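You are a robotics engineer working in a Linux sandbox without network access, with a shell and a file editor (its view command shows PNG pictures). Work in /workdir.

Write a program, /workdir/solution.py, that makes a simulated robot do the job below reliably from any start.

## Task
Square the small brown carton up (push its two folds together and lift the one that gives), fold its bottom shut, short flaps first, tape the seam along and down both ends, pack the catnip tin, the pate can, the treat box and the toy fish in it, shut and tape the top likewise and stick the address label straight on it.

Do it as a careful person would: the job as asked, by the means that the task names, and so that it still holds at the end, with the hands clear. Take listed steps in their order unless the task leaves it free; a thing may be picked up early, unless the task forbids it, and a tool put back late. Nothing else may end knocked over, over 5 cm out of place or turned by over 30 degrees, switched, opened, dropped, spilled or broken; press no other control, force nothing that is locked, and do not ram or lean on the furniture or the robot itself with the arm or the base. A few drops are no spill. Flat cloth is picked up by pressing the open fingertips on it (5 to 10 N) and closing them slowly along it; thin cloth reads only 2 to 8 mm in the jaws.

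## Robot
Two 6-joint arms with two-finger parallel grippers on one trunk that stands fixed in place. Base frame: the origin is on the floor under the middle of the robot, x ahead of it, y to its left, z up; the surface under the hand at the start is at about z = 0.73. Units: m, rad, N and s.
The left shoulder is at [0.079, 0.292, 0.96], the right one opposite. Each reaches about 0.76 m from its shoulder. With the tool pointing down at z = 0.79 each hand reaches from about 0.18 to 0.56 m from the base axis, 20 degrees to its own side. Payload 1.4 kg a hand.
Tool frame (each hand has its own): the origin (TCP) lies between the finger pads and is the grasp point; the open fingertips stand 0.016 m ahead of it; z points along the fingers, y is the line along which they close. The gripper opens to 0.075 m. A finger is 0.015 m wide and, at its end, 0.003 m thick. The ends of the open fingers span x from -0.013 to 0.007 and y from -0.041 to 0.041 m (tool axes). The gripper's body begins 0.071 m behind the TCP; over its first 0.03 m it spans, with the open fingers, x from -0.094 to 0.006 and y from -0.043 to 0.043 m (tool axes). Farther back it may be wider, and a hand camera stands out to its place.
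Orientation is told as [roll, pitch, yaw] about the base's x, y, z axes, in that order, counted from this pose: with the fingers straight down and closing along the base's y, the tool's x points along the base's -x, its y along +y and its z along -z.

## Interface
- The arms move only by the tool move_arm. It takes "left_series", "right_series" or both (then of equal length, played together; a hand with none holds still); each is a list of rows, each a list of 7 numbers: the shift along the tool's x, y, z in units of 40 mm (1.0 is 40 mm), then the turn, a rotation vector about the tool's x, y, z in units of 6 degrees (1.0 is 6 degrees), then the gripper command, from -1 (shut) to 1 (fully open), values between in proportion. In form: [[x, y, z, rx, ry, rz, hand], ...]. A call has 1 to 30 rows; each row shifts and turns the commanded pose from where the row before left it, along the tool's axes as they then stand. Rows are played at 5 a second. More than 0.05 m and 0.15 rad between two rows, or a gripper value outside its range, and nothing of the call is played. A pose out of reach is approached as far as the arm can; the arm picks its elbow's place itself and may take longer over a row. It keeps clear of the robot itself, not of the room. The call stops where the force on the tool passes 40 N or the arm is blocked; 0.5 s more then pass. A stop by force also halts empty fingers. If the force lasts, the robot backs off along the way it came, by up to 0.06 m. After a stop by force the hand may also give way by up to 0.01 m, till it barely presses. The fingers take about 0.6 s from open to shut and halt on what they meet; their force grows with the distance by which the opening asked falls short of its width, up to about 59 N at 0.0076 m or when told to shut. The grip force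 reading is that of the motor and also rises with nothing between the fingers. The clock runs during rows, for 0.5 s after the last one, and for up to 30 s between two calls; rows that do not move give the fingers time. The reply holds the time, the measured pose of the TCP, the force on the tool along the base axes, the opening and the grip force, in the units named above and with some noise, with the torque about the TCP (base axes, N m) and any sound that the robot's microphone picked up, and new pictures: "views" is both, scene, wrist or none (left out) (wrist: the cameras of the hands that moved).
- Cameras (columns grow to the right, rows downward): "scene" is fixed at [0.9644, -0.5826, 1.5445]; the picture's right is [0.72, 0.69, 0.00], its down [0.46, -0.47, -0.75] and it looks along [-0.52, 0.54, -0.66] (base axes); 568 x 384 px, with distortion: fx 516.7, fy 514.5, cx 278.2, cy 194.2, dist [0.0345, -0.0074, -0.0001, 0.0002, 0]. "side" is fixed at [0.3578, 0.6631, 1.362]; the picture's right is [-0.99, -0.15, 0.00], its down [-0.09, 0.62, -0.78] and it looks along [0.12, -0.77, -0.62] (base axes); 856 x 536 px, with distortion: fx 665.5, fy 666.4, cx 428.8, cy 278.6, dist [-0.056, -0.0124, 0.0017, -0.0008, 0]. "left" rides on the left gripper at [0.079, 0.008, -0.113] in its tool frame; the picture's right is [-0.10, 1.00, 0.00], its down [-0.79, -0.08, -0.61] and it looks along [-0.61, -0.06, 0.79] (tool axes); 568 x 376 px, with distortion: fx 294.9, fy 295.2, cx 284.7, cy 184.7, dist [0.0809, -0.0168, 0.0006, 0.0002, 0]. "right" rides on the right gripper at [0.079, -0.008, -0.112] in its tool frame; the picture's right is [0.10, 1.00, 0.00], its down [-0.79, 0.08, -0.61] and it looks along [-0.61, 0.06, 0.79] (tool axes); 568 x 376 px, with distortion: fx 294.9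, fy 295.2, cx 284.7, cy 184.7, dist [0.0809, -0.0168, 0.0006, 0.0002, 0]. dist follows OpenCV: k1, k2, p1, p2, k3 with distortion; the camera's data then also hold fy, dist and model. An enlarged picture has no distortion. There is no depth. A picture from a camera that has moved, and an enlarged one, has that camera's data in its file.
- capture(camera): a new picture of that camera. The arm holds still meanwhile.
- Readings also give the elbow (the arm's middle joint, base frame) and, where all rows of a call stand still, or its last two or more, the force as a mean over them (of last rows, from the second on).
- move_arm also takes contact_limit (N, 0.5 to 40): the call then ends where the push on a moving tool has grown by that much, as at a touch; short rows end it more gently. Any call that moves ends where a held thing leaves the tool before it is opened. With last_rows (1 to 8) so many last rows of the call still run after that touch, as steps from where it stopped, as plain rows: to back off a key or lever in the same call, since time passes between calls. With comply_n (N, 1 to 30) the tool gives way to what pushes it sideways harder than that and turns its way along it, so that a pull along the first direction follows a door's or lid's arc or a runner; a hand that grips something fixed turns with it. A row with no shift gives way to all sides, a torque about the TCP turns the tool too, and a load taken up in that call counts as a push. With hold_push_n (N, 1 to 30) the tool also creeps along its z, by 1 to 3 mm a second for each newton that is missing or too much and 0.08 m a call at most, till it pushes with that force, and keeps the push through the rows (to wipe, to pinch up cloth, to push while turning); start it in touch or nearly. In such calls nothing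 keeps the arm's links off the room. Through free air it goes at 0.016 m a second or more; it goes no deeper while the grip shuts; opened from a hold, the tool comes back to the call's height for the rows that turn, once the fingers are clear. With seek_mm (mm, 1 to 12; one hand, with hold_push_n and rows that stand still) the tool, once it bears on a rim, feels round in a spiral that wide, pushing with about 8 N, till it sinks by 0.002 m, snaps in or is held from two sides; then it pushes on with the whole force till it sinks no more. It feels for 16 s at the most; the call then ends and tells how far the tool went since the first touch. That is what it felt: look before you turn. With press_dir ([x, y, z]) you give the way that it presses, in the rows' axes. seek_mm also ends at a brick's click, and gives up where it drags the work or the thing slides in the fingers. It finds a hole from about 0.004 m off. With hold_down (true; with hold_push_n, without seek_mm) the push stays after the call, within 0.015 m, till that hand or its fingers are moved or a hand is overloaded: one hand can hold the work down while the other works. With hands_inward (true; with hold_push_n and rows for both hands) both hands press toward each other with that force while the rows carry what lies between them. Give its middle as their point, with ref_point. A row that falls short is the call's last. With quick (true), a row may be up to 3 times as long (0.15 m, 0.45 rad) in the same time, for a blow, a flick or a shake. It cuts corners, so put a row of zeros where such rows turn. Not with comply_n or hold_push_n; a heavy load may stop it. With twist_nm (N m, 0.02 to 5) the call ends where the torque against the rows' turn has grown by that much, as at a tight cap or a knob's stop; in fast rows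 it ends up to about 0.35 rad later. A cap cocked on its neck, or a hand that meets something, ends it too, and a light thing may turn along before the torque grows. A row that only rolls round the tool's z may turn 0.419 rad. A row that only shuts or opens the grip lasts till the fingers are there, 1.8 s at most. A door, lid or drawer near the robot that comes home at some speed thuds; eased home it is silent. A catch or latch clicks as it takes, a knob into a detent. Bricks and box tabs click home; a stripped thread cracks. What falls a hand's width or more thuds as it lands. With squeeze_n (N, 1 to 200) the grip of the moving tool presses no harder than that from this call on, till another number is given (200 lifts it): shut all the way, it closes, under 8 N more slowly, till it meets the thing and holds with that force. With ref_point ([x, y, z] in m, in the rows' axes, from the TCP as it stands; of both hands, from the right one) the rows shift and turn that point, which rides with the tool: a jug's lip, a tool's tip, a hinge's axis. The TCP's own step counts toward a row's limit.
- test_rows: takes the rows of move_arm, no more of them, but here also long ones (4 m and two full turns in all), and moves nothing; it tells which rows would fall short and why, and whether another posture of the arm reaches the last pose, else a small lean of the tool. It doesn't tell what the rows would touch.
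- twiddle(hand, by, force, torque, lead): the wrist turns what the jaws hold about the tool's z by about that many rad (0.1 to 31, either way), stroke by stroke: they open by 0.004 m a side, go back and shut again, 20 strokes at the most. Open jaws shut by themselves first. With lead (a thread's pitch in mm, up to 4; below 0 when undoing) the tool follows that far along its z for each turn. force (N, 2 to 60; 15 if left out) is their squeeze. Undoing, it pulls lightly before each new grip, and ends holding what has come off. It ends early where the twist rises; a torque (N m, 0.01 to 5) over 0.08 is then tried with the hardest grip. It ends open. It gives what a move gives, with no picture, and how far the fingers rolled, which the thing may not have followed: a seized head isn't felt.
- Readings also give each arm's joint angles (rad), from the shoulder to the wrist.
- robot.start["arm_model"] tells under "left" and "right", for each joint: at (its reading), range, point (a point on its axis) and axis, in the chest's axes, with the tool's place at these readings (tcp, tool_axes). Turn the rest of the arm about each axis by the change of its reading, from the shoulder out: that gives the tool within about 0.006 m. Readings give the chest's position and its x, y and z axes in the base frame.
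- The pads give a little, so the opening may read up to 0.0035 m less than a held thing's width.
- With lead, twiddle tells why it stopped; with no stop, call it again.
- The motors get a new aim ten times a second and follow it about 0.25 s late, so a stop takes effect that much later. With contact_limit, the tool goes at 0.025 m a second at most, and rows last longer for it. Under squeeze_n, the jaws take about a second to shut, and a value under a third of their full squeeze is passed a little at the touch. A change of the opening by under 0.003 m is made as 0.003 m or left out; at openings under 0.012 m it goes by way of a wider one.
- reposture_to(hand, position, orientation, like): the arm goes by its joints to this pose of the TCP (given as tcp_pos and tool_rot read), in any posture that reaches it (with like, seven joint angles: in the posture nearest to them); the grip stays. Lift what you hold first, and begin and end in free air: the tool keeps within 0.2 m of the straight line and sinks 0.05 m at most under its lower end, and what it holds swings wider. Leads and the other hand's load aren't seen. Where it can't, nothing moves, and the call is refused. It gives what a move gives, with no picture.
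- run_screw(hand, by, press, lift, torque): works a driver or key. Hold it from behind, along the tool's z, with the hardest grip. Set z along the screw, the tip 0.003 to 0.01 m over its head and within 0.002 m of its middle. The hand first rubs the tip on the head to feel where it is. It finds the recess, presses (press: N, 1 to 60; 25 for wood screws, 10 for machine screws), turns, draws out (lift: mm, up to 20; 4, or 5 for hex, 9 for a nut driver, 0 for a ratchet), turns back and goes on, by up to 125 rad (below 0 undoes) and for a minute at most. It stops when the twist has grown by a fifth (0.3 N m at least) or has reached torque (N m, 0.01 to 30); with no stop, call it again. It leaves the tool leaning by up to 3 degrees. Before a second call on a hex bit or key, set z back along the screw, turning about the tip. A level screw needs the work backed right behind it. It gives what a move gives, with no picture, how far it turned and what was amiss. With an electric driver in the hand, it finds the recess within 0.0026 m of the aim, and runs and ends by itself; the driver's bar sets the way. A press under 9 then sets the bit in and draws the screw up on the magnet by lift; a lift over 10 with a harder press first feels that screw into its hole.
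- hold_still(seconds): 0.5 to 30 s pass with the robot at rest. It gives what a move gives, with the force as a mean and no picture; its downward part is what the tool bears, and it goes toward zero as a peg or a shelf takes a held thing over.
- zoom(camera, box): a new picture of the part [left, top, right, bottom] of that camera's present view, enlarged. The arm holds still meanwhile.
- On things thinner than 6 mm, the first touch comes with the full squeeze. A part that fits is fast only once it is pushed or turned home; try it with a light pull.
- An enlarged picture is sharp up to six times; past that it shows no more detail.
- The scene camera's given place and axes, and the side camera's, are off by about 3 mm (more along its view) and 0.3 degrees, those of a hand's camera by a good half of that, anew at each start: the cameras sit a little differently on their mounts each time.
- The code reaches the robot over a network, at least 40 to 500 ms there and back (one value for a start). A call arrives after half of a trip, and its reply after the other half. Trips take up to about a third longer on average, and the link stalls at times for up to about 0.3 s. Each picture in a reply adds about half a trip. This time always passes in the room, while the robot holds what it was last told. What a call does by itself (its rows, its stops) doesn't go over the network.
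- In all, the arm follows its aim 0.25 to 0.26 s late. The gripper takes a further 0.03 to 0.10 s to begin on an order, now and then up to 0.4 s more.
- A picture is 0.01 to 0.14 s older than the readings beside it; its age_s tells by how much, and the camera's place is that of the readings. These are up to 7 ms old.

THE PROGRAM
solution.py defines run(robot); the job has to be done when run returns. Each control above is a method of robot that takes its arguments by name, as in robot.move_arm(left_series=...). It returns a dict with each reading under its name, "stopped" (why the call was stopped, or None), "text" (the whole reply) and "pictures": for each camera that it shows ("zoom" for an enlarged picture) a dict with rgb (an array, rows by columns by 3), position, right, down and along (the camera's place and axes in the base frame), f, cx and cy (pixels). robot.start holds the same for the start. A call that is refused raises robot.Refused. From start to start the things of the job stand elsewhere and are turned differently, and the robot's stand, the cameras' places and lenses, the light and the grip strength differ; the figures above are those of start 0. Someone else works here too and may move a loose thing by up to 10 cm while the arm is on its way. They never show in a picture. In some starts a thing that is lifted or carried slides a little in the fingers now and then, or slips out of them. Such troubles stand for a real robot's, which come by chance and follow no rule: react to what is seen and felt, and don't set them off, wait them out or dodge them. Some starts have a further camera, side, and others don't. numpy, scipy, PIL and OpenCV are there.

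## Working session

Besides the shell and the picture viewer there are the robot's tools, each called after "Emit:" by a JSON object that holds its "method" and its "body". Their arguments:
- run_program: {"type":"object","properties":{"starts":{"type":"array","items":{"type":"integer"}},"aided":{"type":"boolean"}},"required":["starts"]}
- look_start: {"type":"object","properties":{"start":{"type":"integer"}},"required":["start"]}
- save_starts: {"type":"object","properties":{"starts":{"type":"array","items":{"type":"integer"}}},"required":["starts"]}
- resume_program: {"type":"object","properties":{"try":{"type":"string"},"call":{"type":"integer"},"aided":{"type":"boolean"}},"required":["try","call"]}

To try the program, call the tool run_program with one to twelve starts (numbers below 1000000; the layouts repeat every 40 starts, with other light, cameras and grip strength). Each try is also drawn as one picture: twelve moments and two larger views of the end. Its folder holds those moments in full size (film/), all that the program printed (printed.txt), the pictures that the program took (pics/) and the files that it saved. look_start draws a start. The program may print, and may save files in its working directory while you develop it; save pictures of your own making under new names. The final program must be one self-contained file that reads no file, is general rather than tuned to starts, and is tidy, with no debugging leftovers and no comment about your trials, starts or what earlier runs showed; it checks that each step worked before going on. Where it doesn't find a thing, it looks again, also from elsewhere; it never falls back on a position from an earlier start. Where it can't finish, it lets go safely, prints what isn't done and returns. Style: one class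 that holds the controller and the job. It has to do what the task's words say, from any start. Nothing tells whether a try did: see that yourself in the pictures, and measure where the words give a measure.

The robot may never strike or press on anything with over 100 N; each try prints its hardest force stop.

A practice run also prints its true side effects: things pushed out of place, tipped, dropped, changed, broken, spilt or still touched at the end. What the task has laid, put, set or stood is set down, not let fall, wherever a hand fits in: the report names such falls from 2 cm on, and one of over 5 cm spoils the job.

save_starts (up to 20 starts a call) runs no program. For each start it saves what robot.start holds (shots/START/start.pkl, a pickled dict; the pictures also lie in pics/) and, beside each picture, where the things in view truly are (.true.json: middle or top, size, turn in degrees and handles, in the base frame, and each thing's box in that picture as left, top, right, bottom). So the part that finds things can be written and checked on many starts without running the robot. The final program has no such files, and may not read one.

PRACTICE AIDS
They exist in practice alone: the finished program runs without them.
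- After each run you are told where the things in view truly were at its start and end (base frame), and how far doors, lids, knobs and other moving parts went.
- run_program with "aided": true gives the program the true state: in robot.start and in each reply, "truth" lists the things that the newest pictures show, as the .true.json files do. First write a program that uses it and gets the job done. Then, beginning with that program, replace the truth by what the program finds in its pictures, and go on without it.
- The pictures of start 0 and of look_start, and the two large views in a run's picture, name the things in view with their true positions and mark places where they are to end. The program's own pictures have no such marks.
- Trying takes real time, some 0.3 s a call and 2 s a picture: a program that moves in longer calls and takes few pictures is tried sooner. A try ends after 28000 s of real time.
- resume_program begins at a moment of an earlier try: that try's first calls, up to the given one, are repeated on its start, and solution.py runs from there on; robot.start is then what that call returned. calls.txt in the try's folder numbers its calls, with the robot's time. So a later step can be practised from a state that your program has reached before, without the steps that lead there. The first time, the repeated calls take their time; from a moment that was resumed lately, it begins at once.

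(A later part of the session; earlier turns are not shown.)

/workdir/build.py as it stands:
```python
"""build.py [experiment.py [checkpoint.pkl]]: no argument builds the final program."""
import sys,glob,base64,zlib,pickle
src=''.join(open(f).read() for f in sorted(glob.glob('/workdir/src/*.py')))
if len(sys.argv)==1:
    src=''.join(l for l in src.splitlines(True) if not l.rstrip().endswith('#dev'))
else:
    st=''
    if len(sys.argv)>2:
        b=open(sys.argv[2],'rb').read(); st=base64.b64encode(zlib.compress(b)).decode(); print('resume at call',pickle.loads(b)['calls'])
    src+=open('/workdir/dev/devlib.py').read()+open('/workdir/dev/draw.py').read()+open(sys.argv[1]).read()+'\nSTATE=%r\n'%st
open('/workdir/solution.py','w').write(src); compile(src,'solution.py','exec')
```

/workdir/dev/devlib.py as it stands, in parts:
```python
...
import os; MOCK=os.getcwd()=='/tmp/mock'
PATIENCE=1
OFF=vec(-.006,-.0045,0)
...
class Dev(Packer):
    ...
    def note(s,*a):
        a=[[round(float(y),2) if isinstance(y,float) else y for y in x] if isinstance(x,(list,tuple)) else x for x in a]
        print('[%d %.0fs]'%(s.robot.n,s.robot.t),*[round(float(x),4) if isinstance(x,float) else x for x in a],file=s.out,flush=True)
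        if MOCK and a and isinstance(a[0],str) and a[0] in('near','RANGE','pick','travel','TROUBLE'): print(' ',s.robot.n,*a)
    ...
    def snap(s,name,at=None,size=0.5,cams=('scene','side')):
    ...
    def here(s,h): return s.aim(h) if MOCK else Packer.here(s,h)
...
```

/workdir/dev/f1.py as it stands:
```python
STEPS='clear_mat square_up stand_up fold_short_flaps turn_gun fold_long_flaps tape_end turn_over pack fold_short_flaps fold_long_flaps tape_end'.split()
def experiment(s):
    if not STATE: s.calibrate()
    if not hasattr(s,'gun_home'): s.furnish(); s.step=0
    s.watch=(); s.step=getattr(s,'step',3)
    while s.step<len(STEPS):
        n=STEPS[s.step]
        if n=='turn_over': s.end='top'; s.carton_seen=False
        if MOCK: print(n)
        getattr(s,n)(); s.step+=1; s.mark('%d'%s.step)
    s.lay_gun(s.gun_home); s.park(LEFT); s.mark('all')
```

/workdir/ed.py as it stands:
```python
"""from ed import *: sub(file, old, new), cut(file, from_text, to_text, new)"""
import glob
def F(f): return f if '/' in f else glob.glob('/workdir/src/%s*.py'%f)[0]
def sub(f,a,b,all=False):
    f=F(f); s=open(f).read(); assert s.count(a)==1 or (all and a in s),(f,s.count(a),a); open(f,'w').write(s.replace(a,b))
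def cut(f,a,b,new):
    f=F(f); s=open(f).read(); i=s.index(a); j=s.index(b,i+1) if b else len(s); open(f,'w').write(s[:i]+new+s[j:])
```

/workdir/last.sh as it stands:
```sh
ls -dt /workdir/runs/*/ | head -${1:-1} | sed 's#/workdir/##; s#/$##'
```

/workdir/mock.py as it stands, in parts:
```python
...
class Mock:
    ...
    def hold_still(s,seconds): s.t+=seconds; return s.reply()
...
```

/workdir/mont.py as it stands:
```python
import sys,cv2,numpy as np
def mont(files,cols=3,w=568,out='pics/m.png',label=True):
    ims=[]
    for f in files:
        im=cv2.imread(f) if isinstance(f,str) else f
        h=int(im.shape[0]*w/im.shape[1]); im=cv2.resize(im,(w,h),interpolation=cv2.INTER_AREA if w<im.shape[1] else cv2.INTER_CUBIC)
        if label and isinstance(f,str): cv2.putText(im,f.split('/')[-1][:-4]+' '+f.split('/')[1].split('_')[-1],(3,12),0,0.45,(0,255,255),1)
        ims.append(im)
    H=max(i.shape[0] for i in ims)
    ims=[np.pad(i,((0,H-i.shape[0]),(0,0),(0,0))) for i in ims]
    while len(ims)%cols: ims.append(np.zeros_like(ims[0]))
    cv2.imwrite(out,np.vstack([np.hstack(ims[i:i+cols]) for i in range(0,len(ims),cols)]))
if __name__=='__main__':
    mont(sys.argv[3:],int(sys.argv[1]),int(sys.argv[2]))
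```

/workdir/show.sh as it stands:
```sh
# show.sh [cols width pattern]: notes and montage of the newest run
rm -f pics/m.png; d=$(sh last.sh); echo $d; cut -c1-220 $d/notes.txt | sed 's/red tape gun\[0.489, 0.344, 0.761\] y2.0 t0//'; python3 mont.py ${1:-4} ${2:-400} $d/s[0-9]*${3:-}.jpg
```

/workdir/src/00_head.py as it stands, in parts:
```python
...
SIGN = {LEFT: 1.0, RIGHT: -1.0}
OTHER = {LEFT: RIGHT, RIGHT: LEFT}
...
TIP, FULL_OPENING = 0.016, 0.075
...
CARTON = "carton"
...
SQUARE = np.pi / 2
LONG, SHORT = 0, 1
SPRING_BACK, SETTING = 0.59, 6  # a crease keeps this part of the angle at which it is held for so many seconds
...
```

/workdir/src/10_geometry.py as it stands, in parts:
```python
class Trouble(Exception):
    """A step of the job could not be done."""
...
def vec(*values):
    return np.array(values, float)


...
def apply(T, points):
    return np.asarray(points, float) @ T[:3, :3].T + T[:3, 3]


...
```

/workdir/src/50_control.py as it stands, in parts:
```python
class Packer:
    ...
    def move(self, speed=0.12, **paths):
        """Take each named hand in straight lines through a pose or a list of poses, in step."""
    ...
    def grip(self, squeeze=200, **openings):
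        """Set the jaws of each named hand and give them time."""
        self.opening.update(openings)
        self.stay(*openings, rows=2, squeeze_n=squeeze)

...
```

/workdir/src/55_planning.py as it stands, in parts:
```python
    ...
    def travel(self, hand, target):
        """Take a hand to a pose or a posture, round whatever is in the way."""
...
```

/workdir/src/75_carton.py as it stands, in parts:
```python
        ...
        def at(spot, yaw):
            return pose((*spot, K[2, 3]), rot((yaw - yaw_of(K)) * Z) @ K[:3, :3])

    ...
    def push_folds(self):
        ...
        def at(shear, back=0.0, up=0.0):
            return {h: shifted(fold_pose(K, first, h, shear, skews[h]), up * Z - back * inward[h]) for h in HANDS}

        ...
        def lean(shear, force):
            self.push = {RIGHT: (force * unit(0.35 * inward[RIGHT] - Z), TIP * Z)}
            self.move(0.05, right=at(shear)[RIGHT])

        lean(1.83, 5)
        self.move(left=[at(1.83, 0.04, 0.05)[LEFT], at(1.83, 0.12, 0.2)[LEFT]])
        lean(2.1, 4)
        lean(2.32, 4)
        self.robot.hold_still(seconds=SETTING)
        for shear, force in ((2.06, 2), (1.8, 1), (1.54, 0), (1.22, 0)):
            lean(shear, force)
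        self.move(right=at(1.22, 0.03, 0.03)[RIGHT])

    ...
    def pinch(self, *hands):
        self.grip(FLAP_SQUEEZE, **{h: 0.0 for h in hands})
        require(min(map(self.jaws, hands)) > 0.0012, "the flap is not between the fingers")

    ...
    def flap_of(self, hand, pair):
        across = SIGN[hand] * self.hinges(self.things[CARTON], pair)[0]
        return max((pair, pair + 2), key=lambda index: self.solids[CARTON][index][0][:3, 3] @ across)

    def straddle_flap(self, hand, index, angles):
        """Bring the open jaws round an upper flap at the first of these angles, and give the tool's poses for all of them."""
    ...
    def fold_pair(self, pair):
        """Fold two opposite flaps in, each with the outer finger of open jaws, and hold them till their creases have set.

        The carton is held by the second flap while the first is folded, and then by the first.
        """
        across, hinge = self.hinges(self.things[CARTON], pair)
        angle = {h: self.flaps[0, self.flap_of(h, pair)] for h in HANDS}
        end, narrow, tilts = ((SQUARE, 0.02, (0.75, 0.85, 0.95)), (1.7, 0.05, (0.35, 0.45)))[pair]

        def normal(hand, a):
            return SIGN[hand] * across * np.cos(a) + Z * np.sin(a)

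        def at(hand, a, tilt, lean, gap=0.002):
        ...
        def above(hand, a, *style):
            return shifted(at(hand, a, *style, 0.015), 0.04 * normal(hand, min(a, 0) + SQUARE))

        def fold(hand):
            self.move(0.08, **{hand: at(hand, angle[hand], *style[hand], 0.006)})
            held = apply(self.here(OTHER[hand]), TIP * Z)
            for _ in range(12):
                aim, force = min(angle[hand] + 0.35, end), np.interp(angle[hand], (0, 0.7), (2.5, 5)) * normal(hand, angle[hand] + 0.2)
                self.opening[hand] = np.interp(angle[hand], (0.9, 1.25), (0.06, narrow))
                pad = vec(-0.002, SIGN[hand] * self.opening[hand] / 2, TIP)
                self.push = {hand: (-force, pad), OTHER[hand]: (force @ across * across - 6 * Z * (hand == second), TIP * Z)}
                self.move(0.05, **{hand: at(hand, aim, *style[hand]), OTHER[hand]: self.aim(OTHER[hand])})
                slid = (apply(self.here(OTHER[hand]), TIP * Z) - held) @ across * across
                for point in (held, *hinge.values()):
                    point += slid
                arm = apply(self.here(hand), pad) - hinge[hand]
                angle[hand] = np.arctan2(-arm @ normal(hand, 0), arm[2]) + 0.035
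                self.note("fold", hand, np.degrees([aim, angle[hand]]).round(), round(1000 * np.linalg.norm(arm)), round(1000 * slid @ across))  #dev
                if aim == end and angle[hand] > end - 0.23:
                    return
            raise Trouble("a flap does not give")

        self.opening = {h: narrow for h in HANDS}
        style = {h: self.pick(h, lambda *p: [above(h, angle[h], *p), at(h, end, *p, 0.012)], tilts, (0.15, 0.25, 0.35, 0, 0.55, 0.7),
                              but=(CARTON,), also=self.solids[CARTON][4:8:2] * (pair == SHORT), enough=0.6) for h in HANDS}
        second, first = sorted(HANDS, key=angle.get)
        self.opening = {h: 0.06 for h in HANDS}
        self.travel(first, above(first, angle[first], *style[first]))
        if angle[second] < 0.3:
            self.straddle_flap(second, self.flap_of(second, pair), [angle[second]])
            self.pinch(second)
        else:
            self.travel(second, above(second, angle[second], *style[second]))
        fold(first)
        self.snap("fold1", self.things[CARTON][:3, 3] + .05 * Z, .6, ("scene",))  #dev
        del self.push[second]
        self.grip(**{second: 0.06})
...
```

Emit:
{"method": "run_program", "body": {"starts": [40], "aided": true}}

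```text
start 40: the program ran to its end; ended at 328 s after 185 calls; force stops 0; side effects: kitten carton left bottom is still touched; kitten carton right bottom is still touched; picture: runs/058_start40/film.png
truly, at the start (base frame, m): small brown carton middle [0.46, 0.14, 0.734], turned -90.0 degrees; catnip tin middle [0.368, -0.196, 0.75], turned 91.0 degrees; small brown carton inside top [0.415, 0.14, 0.81], turned -90.0 degrees; pate can middle [0.418, -0.288, 0.747], turned -147.0 degrees; treat box middle [0.448, -0.195, 0.748], turned -87.0 degrees; toy fish middle [0.657, -0.101, 0.743], turned -46.0 degrees; address label middle [0.59, -0.24, 0.807], turned -90.0 degrees; small brown carton left bottom flap middle [0.375, 0.17, 0.74], turned to 0.0 degrees (shut 90.0, open 0.0); small brown carton front bottom flap middle [0.371, 0.14, 0.734], turned to 0.0 degrees (shut 90.0, open 0.0); small brown carton left wall middle [0.46, 0.17, 0.74], turned to 2.0 degrees (shut 90.0, open 0.0); small brown carton back bottom flap middle [0.371, -0.01, 0.743], turned to 0.0 degrees (shut 90.0, open 0.0); small brown carton right bottom flap middle [0.375, -0.04, 0.736], turned to -0.0 degrees (shut 90.0, open 0.0); small brown carton back wall middle [0.46, -0.01, 0.743], turned to 178.0 degrees (shut 90.0, open 0.0); small brown carton left top flap middle [0.545, 0.17, 0.74], turned to 0.0 degrees (shut 90.0, open 0.0); small brown carton front top flap middle [0.549, 0.14, 0.734], turned to 0.0 degrees (shut 90.0, open 0.0); small brown carton right wall middle [0.46, -0.04, 0.736], turned to 2.0 degrees (shut 90.0, open 0.0)
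truly, at the end (base frame, m): small brown carton middle [0.345, 0.012, 0.858], turned -102.0 degrees; catnip tin middle [0.331, -0.459, 0.748], turned 90.0 degrees; small brown carton inside top [0.42, -0.004, 0.903], turned -102.0 degrees; pate can middle [0.422, -0.457, 0.745], turned -145.0 degrees; treat box middle [0.334, -0.364, 0.746], turned -87.0 degrees; toy fish middle [0.325, -0.568, 0.741], turned -103.0 degrees; address label middle [0.59, -0.24, 0.807], turned -90.0 degrees; small brown carton left bottom flap middle [0.439, 0.087, 0.943], turned to 1.9 degrees (shut 90.0, open 0.0); small brown carton right bottom flap middle [0.404, -0.095, 0.931], turned to 47.4 degrees (shut 90.0, open 0.0); small brown carton back bottom flap middle [0.492, -0.046, 0.947], turned to -7.7 degrees (shut 90.0, open 0.0); small brown carton front bottom flap middle [0.345, 0.012, 0.947], turned to 0.0 degrees (shut 90.0, open 0.0); small brown carton left wall middle [0.439, 0.088, 0.858], turned to 80.1 degrees (shut 90.0, open 0.0); small brown carton right wall middle [0.393, -0.121, 0.858], turned to 80.1 degrees (shut 90.0, open 0.0); small brown carton back wall middle [0.487, -0.045, 0.858], turned to 99.9 degrees (shut 90.0, open 0.0); small brown carton left top flap middle [0.439, 0.087, 0.774], turned to 1.3 degrees (shut 90.0, open 0.0); small brown carton right top flap middle [0.393, -0.121, 0.774], turned to 0.0 degrees (shut 90.0, open 0.0)
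truly, parts that move: small brown carton left bottom flap turns from 90 (shut) to 0 (open) degrees: 0 at the start, 0 to 1.9 on the way, 1.9 at the end; small brown carton front bottom flap turns from 90 (shut) to 0 (open) degrees: 0 at the start, 0 to 0 on the way, 0 at the end; small brown carton left wall turns from 90 (shut) to 0 (open) degrees: 2 at the start, 2 to 135 on the way, 80.1 at the end; small brown carton back bottom flap turns from 90 (shut) to 0 (open) degrees: 0 at the start, -16.8 to 8.7 on the way, -7.7 at the end; small brown carton right bottom flap turns from 90 (shut) to 0 (open) degrees: -0 at the start, -0 to 47.4 on the way, 47.4 at the end; small brown carton back wall turns from 90 (shut) to 0 (open) degrees: 178 at the start, 45 to 178 on the way, 99.9 at the end; small brown carton left top flap turns from 90 (shut) to 0 (open) degrees: 0 at the start, 0 to 2.1 on the way, 1.3 at the end; small brown carton front top flap turns from 90 (shut) to 0 (open) degrees: 0 at the start, 0 to 1.5 on the way, 1.4 at the end
```

```bash
cd /workdir; sh show.sh 4 400 | awk '/MARK 3/{f=1} f||/TROUBLE|FAIL|TEXT/'
```

```text
[54 106s] TROUBLE the pate can is not where it was require < pick_up < set_aside < achieve
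[151 280s] TEXT stopped in row 5 (left hand): the held thing left the tool; the commanded pose is now the measured one
[164 298s] MARK 3
[164 298s] pick place 1 [0.409 0.   ] 1.5708 now 1
[164 298s] pick left 0.84 [0.35, 0.25]
[164 298s] pick right 1 [0.35, 0.35]
[165 304s] pick left 1 [0.35]
[170 317s] fold right [20. 12.] 53 4
[171 318s] fold right [32. 20.] 53 1
[172 319s] fold right [40. 25.] 53 0
[173 320s] fold right [45. 29.] 53 0
[174 321s] fold right [49. 33.] 54 0
[175 322s] fold right [53. 36.] 54 0
[176 323s] fold right [56. 39.] 54 0
[177 324s] fold right [59. 41.] 55 0
[178 325s] fold right [61. 43.] 55 0
[179 326s] fold right [63. 44.] 55 0
[180 326s] fold right [64. 45.] 55 0
[181 327s] fold right [66. 47.] 55 0
[181 327s] TROUBLE a flap does not give fold < fold_pair < fold < achieve
[182 327s] SNAP trouble bb=-8 bw=100 fb=0 lb=2 lt=1 lw=80 rb=47 rt=0 rw=80
[182 327s] FAIL line 1723, in troubled < line 1660, in achieve < line 1494, in fold_short_flaps < line 1826, in experiment < line 1752, in run < line 1427, in fold < line 1440, in fold_pair < line 1492, in fold < line 16
[182 327s] end left tip [0.431 0.08  0.946] err mm [ 2.3  4.5 -2. ] deg [ 0.8 -0.3  0.5] F [0.3, 4.2, 0.5] open 0.0029
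[182 327s] end right tip [ 0.408 -0.066  0.951] err mm [14.7 -7.4 16.4] deg [-0.2 -2.6 -1.4] F [-1.7, -5.2, 8.3] open 0.0598
[185 327s] SNAP end bb=-8 bw=100 fb=0 lb=2 lt=1 lw=80 rb=47 rt=0 rw=80
```

```bash
cd /workdir; python3 - <<'E'
from ed import *
cut('75','        def fold(hand):','        self.opening = {h: narrow','''        def pad(hand):
            return vec(-0.002, SIGN[hand] * self.opening[hand] / 2, TIP)

        def fold(*hands, holder=None):
            self.move(0.08, **{h: at(h, angle[h], *style[h], 0.006) for h in hands})
            for step in range(14):
                aim = {h: min(angle[h] + 0.35, min(map(angle.get, hands)) + 0.56, end) for h in hands}
                for hand in hands:
                    self.opening[hand] = np.interp(angle[hand], (0.9, 1.25), (0.06, narrow))
                    self.push[hand] = -(3 + step / 2) * normal(hand, angle[hand] + 0.15), pad(hand)
                poses = {h: at(h, aim[h], *style[h]) if h in hands else self.aim(h) for h in HANDS}
                if holder:
                    lag, force = self.lag(holder), self.push[OTHER[holder]][0]
                    self.push[holder] = -force @ across * across - 6 * Z * (holder == first), TIP * Z
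                self.move(0.05, **poses)
                for hand in HANDS:
                    hinge[hand] += (lag - self.lag(holder)) @ across * across if holder else 0
                for hand in hands:
                    arm = apply(self.here(hand), pad(hand)) - hinge[hand]
                    angle[hand] = np.arctan2(-arm @ normal(hand, 0), arm[2]) + 0.035
                log.append("/".join("%.0f" % np.degrees(angle[h]) for h in hands))  #dev
                if min(aim.values()) == end and min(map(angle.get, hands)) > end - 0.23:
                    self.note("fold", *log); log.clear()  #dev
                    return
            self.note("fold", *log)  #dev
            raise Trouble("a flap does not give")

        log = []  #dev
''')
cut('75','        if angle[second] < 0.3:','        self.robot.hold_still(seconds=SETTING)\n        self.snap("fold2"','''        sheared = pair == SHORT and abs(self.shear - SQUARE) > 0.09
        if sheared or angle[second] > 0.3:
            self.travel(second, above(second, angle[second], *style[second]))
        else:
            self.straddle_flap(second, self.flap_of(second, pair), [angle[second]])
            self.pinch(second)
        if sheared or angle[second] > 0.3:
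            fold(*HANDS)
        else:
            fold(first, holder=second)
            self.snap("fold1", self.things[CARTON][:3, 3] + .05 * Z, .6, ("scene",))  #dev
            del self.push[second]
            self.grip(**{second: 0.06})
            fold(second, holder=first)
''')
sub('75','''        sheared = pair == SHORT and abs(self.shear - SQUARE) > 0.09
        if sheared or angle[second] > 0.3:
            self.travel(second, above(second, angle[second], *style[second]))
        else:
            self.straddle_flap(second, self.flap_of(second, pair), [angle[second]])
            self.pinch(second)
        if sheared or angle[second] > 0.3:
            fold(*HANDS)
        else:
''','''        if angle[second] > 0.3 or pair == SHORT and abs(self.shear - SQUARE) > 0.09:
            self.travel(second, above(second, angle[second], *style[second]))
            fold(*HANDS)
        else:
            self.straddle_flap(second, self.flap_of(second, pair), [angle[second]])
            self.pinch(second)
''')
sub('75','''        The carton is held by the second flap while the first is folded, and then by the first.
''','''        The carton is held by the second flap while the first is folded, and then by the first. If it is still
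        askew, both short flaps go in at once, which squares it.
''')
sub('/workdir/dev/devlib.py','PATIENCE=1','PATIENCE=3')
E
python3 build.py dev/f1.py runs/058_start40/ck_3.pkl && python3 mock.py | grep -E "near|RANGE|mock|Error|TROUBLE"
```

```text
resume at call 164
mock ok 387 calls 889 s
```

Emit:
{"method": "resume_program", "body": {"try": "058_start40", "call": 164, "aided": true}}

```text
start 40: the program ran to its end; ended at 994 s after 340 calls; force stops 0; side effects: kitten fish is still touched; kitten fish does not stay where it was left; picture: runs/059_start40/film.png
truly, at the start (base frame, m): small brown carton middle [0.46, 0.14, 0.734], turned -90.0 degrees; catnip tin middle [0.368, -0.196, 0.75], turned 91.0 degrees; small brown carton inside top [0.415, 0.14, 0.81], turned -90.0 degrees; pate can middle [0.418, -0.288, 0.747], turned -147.0 degrees; treat box middle [0.448, -0.195, 0.748], turned -87.0 degrees; toy fish middle [0.657, -0.101, 0.743], turned -46.0 degrees; address label middle [0.59, -0.24, 0.807], turned -90.0 degrees; small brown carton left bottom flap middle [0.375, 0.17, 0.74], turned to 0.0 degrees (shut 90.0, open 0.0); small brown carton front bottom flap middle [0.371, 0.14, 0.734], turned to 0.0 degrees (shut 90.0, open 0.0); small brown carton left wall middle [0.46, 0.17, 0.74], turned to 2.0 degrees (shut 90.0, open 0.0); small brown carton back bottom flap middle [0.371, -0.01, 0.743], turned to 0.0 degrees (shut 90.0, open 0.0); small brown carton right bottom flap middle [0.375, -0.04, 0.736], turned to -0.0 degrees (shut 90.0, open 0.0); small brown carton back wall middle [0.46, -0.01, 0.743], turned to 178.0 degrees (shut 90.0, open 0.0); small brown carton left top flap middle [0.545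, 0.17, 0.74], turned to 0.0 degrees (shut 90.0, open 0.0); small brown carton front top flap middle [0.549, 0.14, 0.734], turned to 0.0 degrees (shut 90.0, open 0.0); small brown carton right wall middle [0.46, -0.04, 0.736], turned to 2.0 degrees (shut 90.0, open 0.0)
truly, at the end (base frame, m): small brown carton middle [0.474, 0.02, 0.784], turned -51.0 degrees; catnip tin middle [0.331, -0.459, 0.748], turned 90.0 degrees; small brown carton inside top [0.414, -0.028, 0.74], turned -51.0 degrees; pate can middle [0.422, -0.457, 0.745], turned -145.0 degrees; treat box middle [0.385, -0.049, 0.765], turned -141.0 degrees; toy fish middle [0.432, -0.105, 0.77], turned 126.0 degrees; address label middle [0.59, -0.24, 0.807], turned -90.0 degrees; small brown carton right bottom flap middle [0.458, -0.085, 0.738], turned to 91.2 degrees (shut 90.0, open 0.0); small brown carton right wall middle [0.483, -0.114, 0.784], turned to 87.4 degrees (shut 90.0, open 0.0); small brown carton back bottom flap middle [0.388, -0.058, 0.734], turned to 90.2 degrees (shut 90.0, open 0.0); small brown carton back wall middle [0.359, -0.082, 0.784], turned to 92.6 degrees (shut 90.0, open 0.0); small brown carton right top flap middle [0.498, -0.13, 0.863], turned to -34.3 degrees (shut 90.0, open 0.0); small brown carton front bottom flap middle [0.444, -0.004, 0.734], turned to 90.2 degrees (shut 90.0, open 0.0); small brown carton back top flap middle [0.343, -0.094, 0.867], turned to -31.9 degrees (shut 90.0, open 0.0); small brown carton left bottom flap middle [0.374, 0.024, 0.738], turned to 89.9 degrees (shut 90.0, open 0.0); small brown carton front top flap middle [0.489, 0.033, 0.868], turned to -31.5 degrees (shut 90.0, open 0.0)
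truly, parts that move: small brown carton left bottom flap turns from 90 (shut) to 0 (open) degrees: 0 at the start, 0 to 160.4 on the way, 89.9 at the end; small brown carton front bottom flap turns from 90 (shut) to 0 (open) degrees: 0 at the start, -1.9 to 90.5 on the way, 90.2 at the end; small brown carton left wall turns from 90 (shut) to 0 (open) degrees: 2 at the start, 2 to 135 on the way, 87.4 at the end; small brown carton back bottom flap turns from 90 (shut) to 0 (open) degrees: 0 at the start, -16.8 to 90.5 on the way, 90.2 at the end; small brown carton right bottom flap turns from 90 (shut) to 0 (open) degrees: -0 at the start, -0 to 156.3 on the way, 91.2 at the end; small brown carton back wall turns from 90 (shut) to 0 (open) degrees: 178 at the start, 45 to 178 on the way, 92.6 at the end; small brown carton left top flap turns from 90 (shut) to 0 (open) degrees: 0 at the start, -61.5 to 2.1 on the way, -31.7 at the end; small brown carton front top flap turns from 90 (shut) to 0 (open) degrees: 0 at the start, -60.8 to 4.7 on the way, -31.5 at the end
```

```bash
cd /workdir; sh show.sh 4 400 | grep -v " roll "
```

```text
runs/059_start40
[164 0s] pick place 1 [0.409 0.   ] 1.5708 now 1
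[164 0s] pick left 0.84 [0.35, 0.25]
[164 0s] pick right 1 [0.35, 0.35]
[176 321s] fold 13/14 16/23 22/33 33/44 47/53 61/62 78/74 104/89 108/92
[178 327s] SNAP fold2 bb=-2 bw=93 fb=-2 ft=5 lb=116 lt=1 lw=87 rb=100 rw=87
[184 342s] carton [ 0.409 -0.029  0.858] yaw 78 up 1.00 shear 88 [-2 68 -2 59  0  1  5  0]
[184 342s] pick place 1 [0.409 0.   ] 1.5708 now 1
[184 342s] pick left 1 [0.3, 0.1]
[184 342s] pick right 1 [0.3, 0.1]
[190 360s] TEXT stopped in row 2 (right hand): the held thing left the tool; the commanded pose is now the measured one
[192 362s] TEXT stopped in row 2 (right hand): the held thing left the tool; the commanded pose is now the measured one
[194 365s] TEXT stopped in row 2 (left hand): the held thing left the tool; the commanded pose is now the measured one
[197 372s] SNAP crease bb=-2 bw=91 fb=-1 lb=160 lt=1 lw=89 rb=156 rt=0 rw=89
[197 372s] crease left tip [0.42  0.076 0.878] err mm [-8.2  3.9 -5.1] deg [0.8 1.6 0.2] F [-4.5, 1.3, 1.1] open 0.0127
[197 372s] crease right tip [ 0.391 -0.127  0.883] err mm [4.4 2.3 0. ] deg [ 0.7 -0.9 -0.3] F [1.1, 1.9, 2.2] open 0.0134
[203 386s] carton [ 0.414 -0.028  0.858] yaw 77 up 1.00 shear 89 [-2 97 -1 94  0  1  5  0]
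[204 388s] MARK 4
[204 388s] pick left 0.72 [0.08, -1.5]
[222 413s] MARK 5
[224 413s] carton [ 0.414 -0.028  0.858] yaw 77 up 1.00 shear 89 [-2 97 -1 94  0  1  0  0]
[224 413s] pick place 0.82 [0.409 0.04 ] 0.4 now -4.23
[224 413s] pick shift 1 [1, 0.6, 'right', 6, 1]
[234 440s] carton [0.411 0.049 0.858] yaw 24 up 1.00 shear 89 [-1 96 -1 94  0  1  0  0]
[234 440s] pick left 1 [0.75, 0.15]
[234 440s] pick right 1 [0.75, 0.35]
[235 445s] pick left 0.95 [0.15]
[253 473s] fold 11 14 16 19 20 21 22 22 22 25 31 43 55 84
[253 473s] TROUBLE a flap does not give fold < fold_pair < fold < achieve
[254 473s] SNAP trouble bb=90 bt=1 bw=92 fb=0 lb=96 lw=88 rb=94 rt=0 rw=88
[259 486s] carton [0.41  0.058 0.858] yaw 24 up 1.00 shear 88 [46 96  2 94  1  1  2  0]
[259 486s] pick place 0.82 [0.409 0.04 ] 0.4 now 0.82
[259 486s] pick left 1 [0.75, 0.15]
[259 486s] pick right 1 [0.75, 0.35]
[260 492s] pick left 0.68 [0.15]
[267 508s] fold 65 79 85
[268 508s] SNAP fold1 bb=90 bt=0 bw=92 fb=2 lb=96 lw=88 rb=94 rt=0 rw=88
[280 523s] fold 11 15 18 19 23 32 46 61 79 85
[282 530s] SNAP fold2 bb=90 bt=0 bw=92 fb=88 ft=2 lb=96 lw=88 rb=94 rw=88
[288 545s] carton [0.414 0.058 0.858] yaw 24 up 1.00 shear 88 [53 96 51 94  0  1  2  0]
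[289 547s] MARK 6
[289 547s] pick place 0.82 [0.409 0.04 ] 0.4 now 0.82
[299 568s] grip 3.9102 [-0.002 -0.001  0.003]
[301 568s] carton [0.414 0.058 0.858] yaw 24 up 1.00 shear 88 [53 96 51 94  0  1  2  0]
[301 568s] pick tape 0.82 [0.06, 0, 1.1, 0.95] [0, -0.06, 1.3, 0.95]
[305 581s] hold right tip [0.469 0.084 0.916] err mm [4.9 2.8 5.4] deg [ 0.9 -0.7 -0.3] F [-2.1, -1.7, 14.8] open 0.0746
[337 626s] TEXT heard: snap
[337 626s] cut snap
[348 653s] carton [0.408 0.059 0.858] yaw 27 up 1.00 shear 87 [90 96 90 94  0  1  1  0]
[349 654s] MARK 7
[351 654s] carton [0.408 0.059 0.858] yaw 27 up -1.00 shear 93 [ 1  1  0  0 90 90 90 90]
[351 654s] pick left 1 [0.75, 0.6, 0.5]
[351 654s] pick right 1 [0.75, 0, 0.7]
[357 671s] clamp left tip [0.3  0.06 0.91] err mm [ 1.3 -0.8  2.1] deg [-0.8 -0.9 -0.1] F [-4.2, 7.9, 0.4] open 0.0749
[357 671s] clamp right tip [ 0.341 -0.033  0.904] err mm [ 0.4 -1.4 -0.1] deg [ 0.2 -0.3 -0.1] F [5.2, -4.3, 0.2] open 0.0749
[359 675s] SNAP hang bb=90 bt=0 bw=93 fb=90 ft=-0 lb=96 rb=94 rt=0 rw=87
[359 675s] hang left tip [0.406 0.083 1.004] err mm [ 4.6 -0.  -0.3] deg [ 0.  -1.7  0.4] F [-4.7, 2.9, -1.6] open 0.0749
[359 675s] hang right tip [ 0.428 -0.016  0.993] err mm [-2.7  0.6 -3.4] deg [-0.4  0.2 -0.1] F [-1.8, -4.3, -2.3] open 0.0749
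[365 693s] carton [0.48  0.047 0.841] yaw 123 up 0.00 shear 93 [ 0  1  0  0 90 90 90 90]
[365 693s] pick tip up 1 [0.6, 1.35, 0.45, 1] left
[370 702s] SNAP pinch bb=90 bt=0 bw=93 fb=90 ft=-0 lb=95 lt=1 rb=93 rt=-9 rw=87
[372 707s] SNAP mid bb=90 bt=0 bw=93 fb=90 ft=-0 lt=1 rb=92 rt=-7 rw=87
[374 710s] SNAP up bb=90 bt=0 bw=93 fb=90 ft=-0 lb=94 lt=1 rb=92 rt=10 rw=87
[374 710s] up left tip [0.486 0.112 0.87 ] err mm [-0.9  1.7  1.9] deg [-0.4  0.2  0.4] F [-0.1, 0.2, 2.0] open 0.0029
[379 716s] carton [0.403 0.042 0.784] yaw -152 up 1.00 shear 93 [ 0  1  0  1 90 90 90 90]
[380 718s] MARK 8
[380 718s] pick place 0.85 [ 0.409 -0.04 ] -0.9 now -4.08
[380 718s] pick shift 1 [1, 0.3, 'left', 6, 1]
[390 745s] carton [ 0.414 -0.035  0.784] yaw -51 up 1.00 shear 93 [ 0  1 -1  1 90 90 90 90]
[390 745s] pick left 1 [-0.35]
[392 754s] pick right 0.77 [0.85]
[398 775s] SNAP spread bt=0 bw=93 ft=-1 lb=94 lt=-62 lw=87 rb=91 rt=-61 rw=87
[398 775s] spread left tip [0.322 0.077 0.849] err mm [ 0.6 -0.  -1.7] deg [0.5 0.3 0.4] F [1.3, -2.3, 2.0] open 0.0029
[398 775s] spread right tip [ 0.508 -0.145  0.852] err mm [2.8 2.7 1.3] deg [-0.3 -1.2  0.7] F [-5.9, 4.4, -0.4] open 0.0029
[405 792s] carton [ 0.412 -0.035  0.784] yaw -51 up 1.00 shear 93 [  0 -31  -1 -32  90  90  90  90]
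[405 792s] pick place 0.85 [ 0.409 -0.04 ] -0.9 now 0.73
[405 792s] pick left 1 [0.85]
[407 798s] pick right 0.61 [-0.1]
[414 823s] SNAP spread bb=90 bt=-61 bw=93 fb=90 ft=-61 lt=-32 lw=87 rt=-31 rw=87
[414 823s] spread left tip [0.501 0.037 0.855] err mm [ 1.2 -2.6  0.9] deg [ 0.  -1.7 -0.4] F [-6.7, -2.2, 0.3] open 0.0029
[414 823s] spread right tip [ 0.328 -0.111  0.854] err mm [ 3.6 -2.  -0. ] deg [-0.6  0.1 -0.4] F [0.9, 2.2, 1.7] open 0.0029
[422 840s] carton [ 0.41  -0.035  0.784] yaw -51 up 1.00 shear 93 [-32 -31 -32 -32  90  90  90  90]
[422 840s] pick place 0.85 [ 0.409 -0.04 ] -0.9 now 0.76
[433 855s] carton [ 0.41  -0.036  0.784] yaw -51 up 1.00 shear 93 [-32 -31 -32 -32  90  90  90  90]
[433 855s] pick way [-0.06, 0.65, 0.86, 0.72, 0.65, 0.63, 0.63, 0.62, 0.62, 0.61, 0.61]
[435 864s] stow right tip [ 0.367 -0.043  0.892] err mm [-3.5 -4.4 -0.4] deg [-0.8  0.6  0.2] F [-3.5, -2.6, -1.9] open 0.0439
[438 868s] stow right tip [ 0.375 -0.038  0.813] err mm [1.6 0.1 0.7] deg [ 0.  -0.3  0.4] F [-4.4, -3.3, -1.2] open 0.0439
[439 870s] stow right tip [ 0.369 -0.041  0.754] err mm [-2.2 -2.1  1. ] deg [-0.6  0.5  0.5] F [-0.2, -0.3, 0.2] open 0.0439
[440 870s] SNAP in bb=90 bt=-32 bw=93 fb=90 lb=90 lt=-32 lw=87 rb=91 rw=87
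[447 885s] carton [ 0.41  -0.035  0.784] yaw -51 up 1.00 shear 93 [-32 -31 -32 -32  90  90  90  90]
[447 885s] pick place 0.85 [ 0.409 -0.04 ] -0.9 now 0.76
[461 905s] carton [ 0.41  -0.035  0.784] yaw -51 up 1.00 shear 93 [-32 -31 -32 -32  90  90  90  90]
[461 905s] pick way [-0.79, -0.04, 0.7, 0.86, 0.89, 0.71, 0.64, 0.62, 0.62, 0.61, 0.61, 0.61]
[464 918s] stow right tip [ 0.414 -0.101  0.885] err mm [-4.2 -1.9  0.4] deg [-0.4  0.6  0.5] F [-4.3, -2.3, -1.6] open 0.0334
[467 923s] stow right tip [ 0.417 -0.1    0.804] err mm [-2.5 -1.8 -1.1] deg [-0.   0.7 -0.2] F [0.1, 0.3, 0.7] open 0.0334
[469 926s] stow right tip [ 0.427 -0.115  0.755] err mm [  2.6 -10.2  10.5] deg [-2.1 -0.9 -0. ] F [-1.1, -2.8, 4.6] open 0.0336
[469 926s] TROUBLE the hand does not get into the carton require < stow < achieve
[470 926s] SNAP trouble bb=90 bt=-32 bw=93 fb=90 ft=-32 lb=90 rb=91 rt=-36 rw=87
[481 956s] carton [ 0.41  -0.035  0.784] yaw -51 up 1.00 shear 93 [-32 -34 -32 -32  90  90  90  90]
[481 956s] pick place 0.85 [ 0.409 -0.04 ] -0.9 now 0.76
[491 972s] carton [ 0.41  -0.035  0.784] yaw -51 up 1.00 shear 93 [-32 -34 -32 -32  90  90  90  90]
[491 972s] pick way [-0.61, 0.12, 0.76, 0.86, 0.89, 0.68, 0.64, 0.62, 0.62, 0.61, 0.61, 0.61]
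[495 986s] stow right tip [ 0.415 -0.101  0.886] err mm [-3.7 -1.5  1.8] deg [-0.3  0.4  0.5] F [-2.8, -1.0, -0.6] open 0.0336
[497 989s] stow right tip [ 0.418 -0.103  0.804] err mm [-1.8 -4.2 -0.9] deg [-0.1  0.4 -0.6] F [1.5, -0.3, 2.0] open 0.0336
[500 992s] stow right tip [ 0.426 -0.111  0.763] err mm [ 2.  -6.7 17.9] deg [-1.8 -0.9  0.4] F [-0.2, -1.7, 6.3] open 0.0338
[500 992s] TROUBLE the hand does not get into the carton require < stow < achieve
[501 992s] SNAP trouble bb=90 bt=-32 bw=93 fb=90 ft=-32 lb=90 rb=91 rt=-34 rw=87
[501 992s] FAIL line 1734, in troubled < line 1671, in achieve < line 1050, in pack < line 1837, in experiment < line 1763, in run < line 109, in require < line 1034, in stow < line 1668, in achieve KeyError: 'too much t
[501 992s] end left tip [0.324 0.26  1.084] err mm [-0.6  0.6 -2. ] deg [0.1 0.1 0.1] F [1.1, -1.0, 2.4] open 0.036
[501 992s] end right tip [ 0.426 -0.111  0.763] err mm [ 2.  -6.7 17.9] deg [-1.8 -0.9  0.4] F [-0.2, -1.7, 6.3] open 0.0338
[504 992s] SNAP end bb=90 bt=-32 bw=93 fb=90 ft=-32 lb=90 rb=91 rt=-34 rw=87
```

```bash
cd /workdir; d=runs/059_start40; python3 mont.py 3 520 $d/s0440* $d/s0470* $d/s0501* $d/s050[23]* $d/s0414*; grep " roll " $d/notes.txt | cut -d']' -f2- | tr '\n' ';'
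```

```text
 roll -180 [-118.    2.  -56.] None; roll -168 [-118.    1.  -48.] None; roll -153 [-118.    0.  -33.] rip; roll -138 [-118.    0.  -17.] rip; roll -130 [-115.   -5.   -1.] None; roll -122 [-109.   -5.    7.] None; roll -114 [-101.    1.    9.] None; roll -106 [-98.   2.  10.] None; roll -98 [-94.   1.  11.] rip; roll -75 [-72.  -0.  11.] rip; roll -50 [-49.   0.  11.] rip; roll -20 [-21.   0.  10.] rip; roll 10 [11.  0. 11.] rip; roll 40 [44. -1. 10.] rip; roll 60 [64.  0. 10.] rip; roll 80 [81.  2. 10.] rip; roll 98 [98.  1. 10.] rip; roll 106 [115.   0.   4.] None; roll 114 [121.  -2.   2.] None; roll 122 [119.   0.  -1.] None; roll 130 [119.  -1.  -1.] None; roll 138 [120.  -1.  -6.] rip; roll 153 [117.   2. -23.] rip; roll 168 [117.   2. -40.] None; roll 180 [117.   2. -50.] rip;
```

View /workdir/pics/m.png

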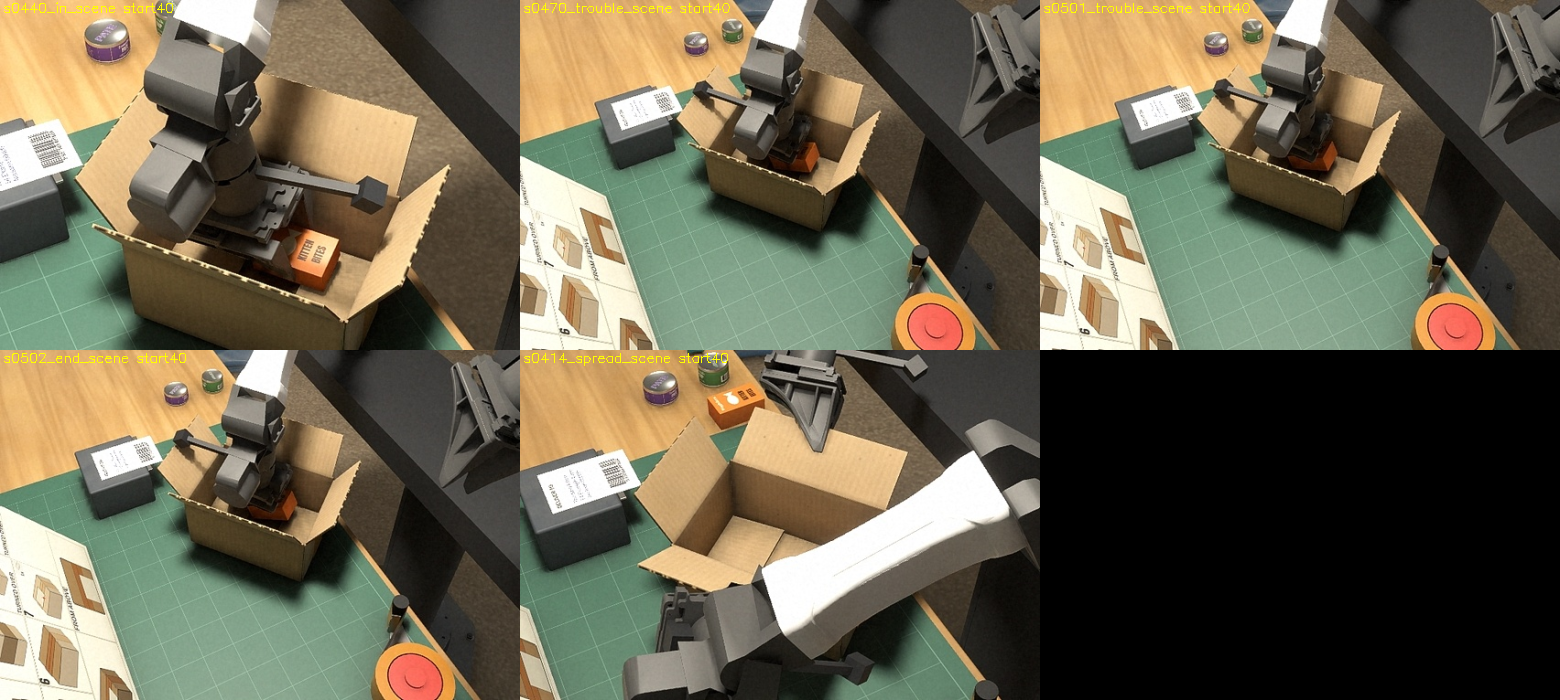

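```bash
cd /workdir && d=runs/059_start40; ls $d/pics | tail -30 | tr '\n' ' '; python3 - <<'E'
import cv2,glob,numpy as np
d='runs/059_start40/'
a=[cv2.imread(glob.glob(d+p)[0]) for p in ('s0440*','s0470*','s0501*')]
print(a[0].shape)
H,W=a[0].shape[:2]
def crop(im,x,y,r): return cv2.resize(im[int(y*H-r):int(y*H+r),int(x*W-r):int(x*W+r)],(450,450),interpolation=cv2.INTER_CUBIC)
cv2.imwrite('pics/m.png',np.hstack([crop(a[0],.57,.7,.13*W),crop(a[1],.52,.44,.07*W),crop(a[2],.52,.44,.07*W)]))
E
```

```text
495_scene.json 495_scene.png 496_left.json 496_left.png 498_right.json 498_right.png 509_scene.json 509_scene.png 510_left.json 510_left.png 519_zoom.json 519_zoom.png 530_scene.json 530_scene.png 531_left.json 531_left.png 533_right.json 533_right.png 540_scene.json 540_scene.png 541_left.json 541_left.png 551_zoom.json 551_zoom.png 552_zoom.json 552_zoom.png 553_side.json 553_side.png 554_zoom.json 554_zoom.png (383, 568, 3)
```

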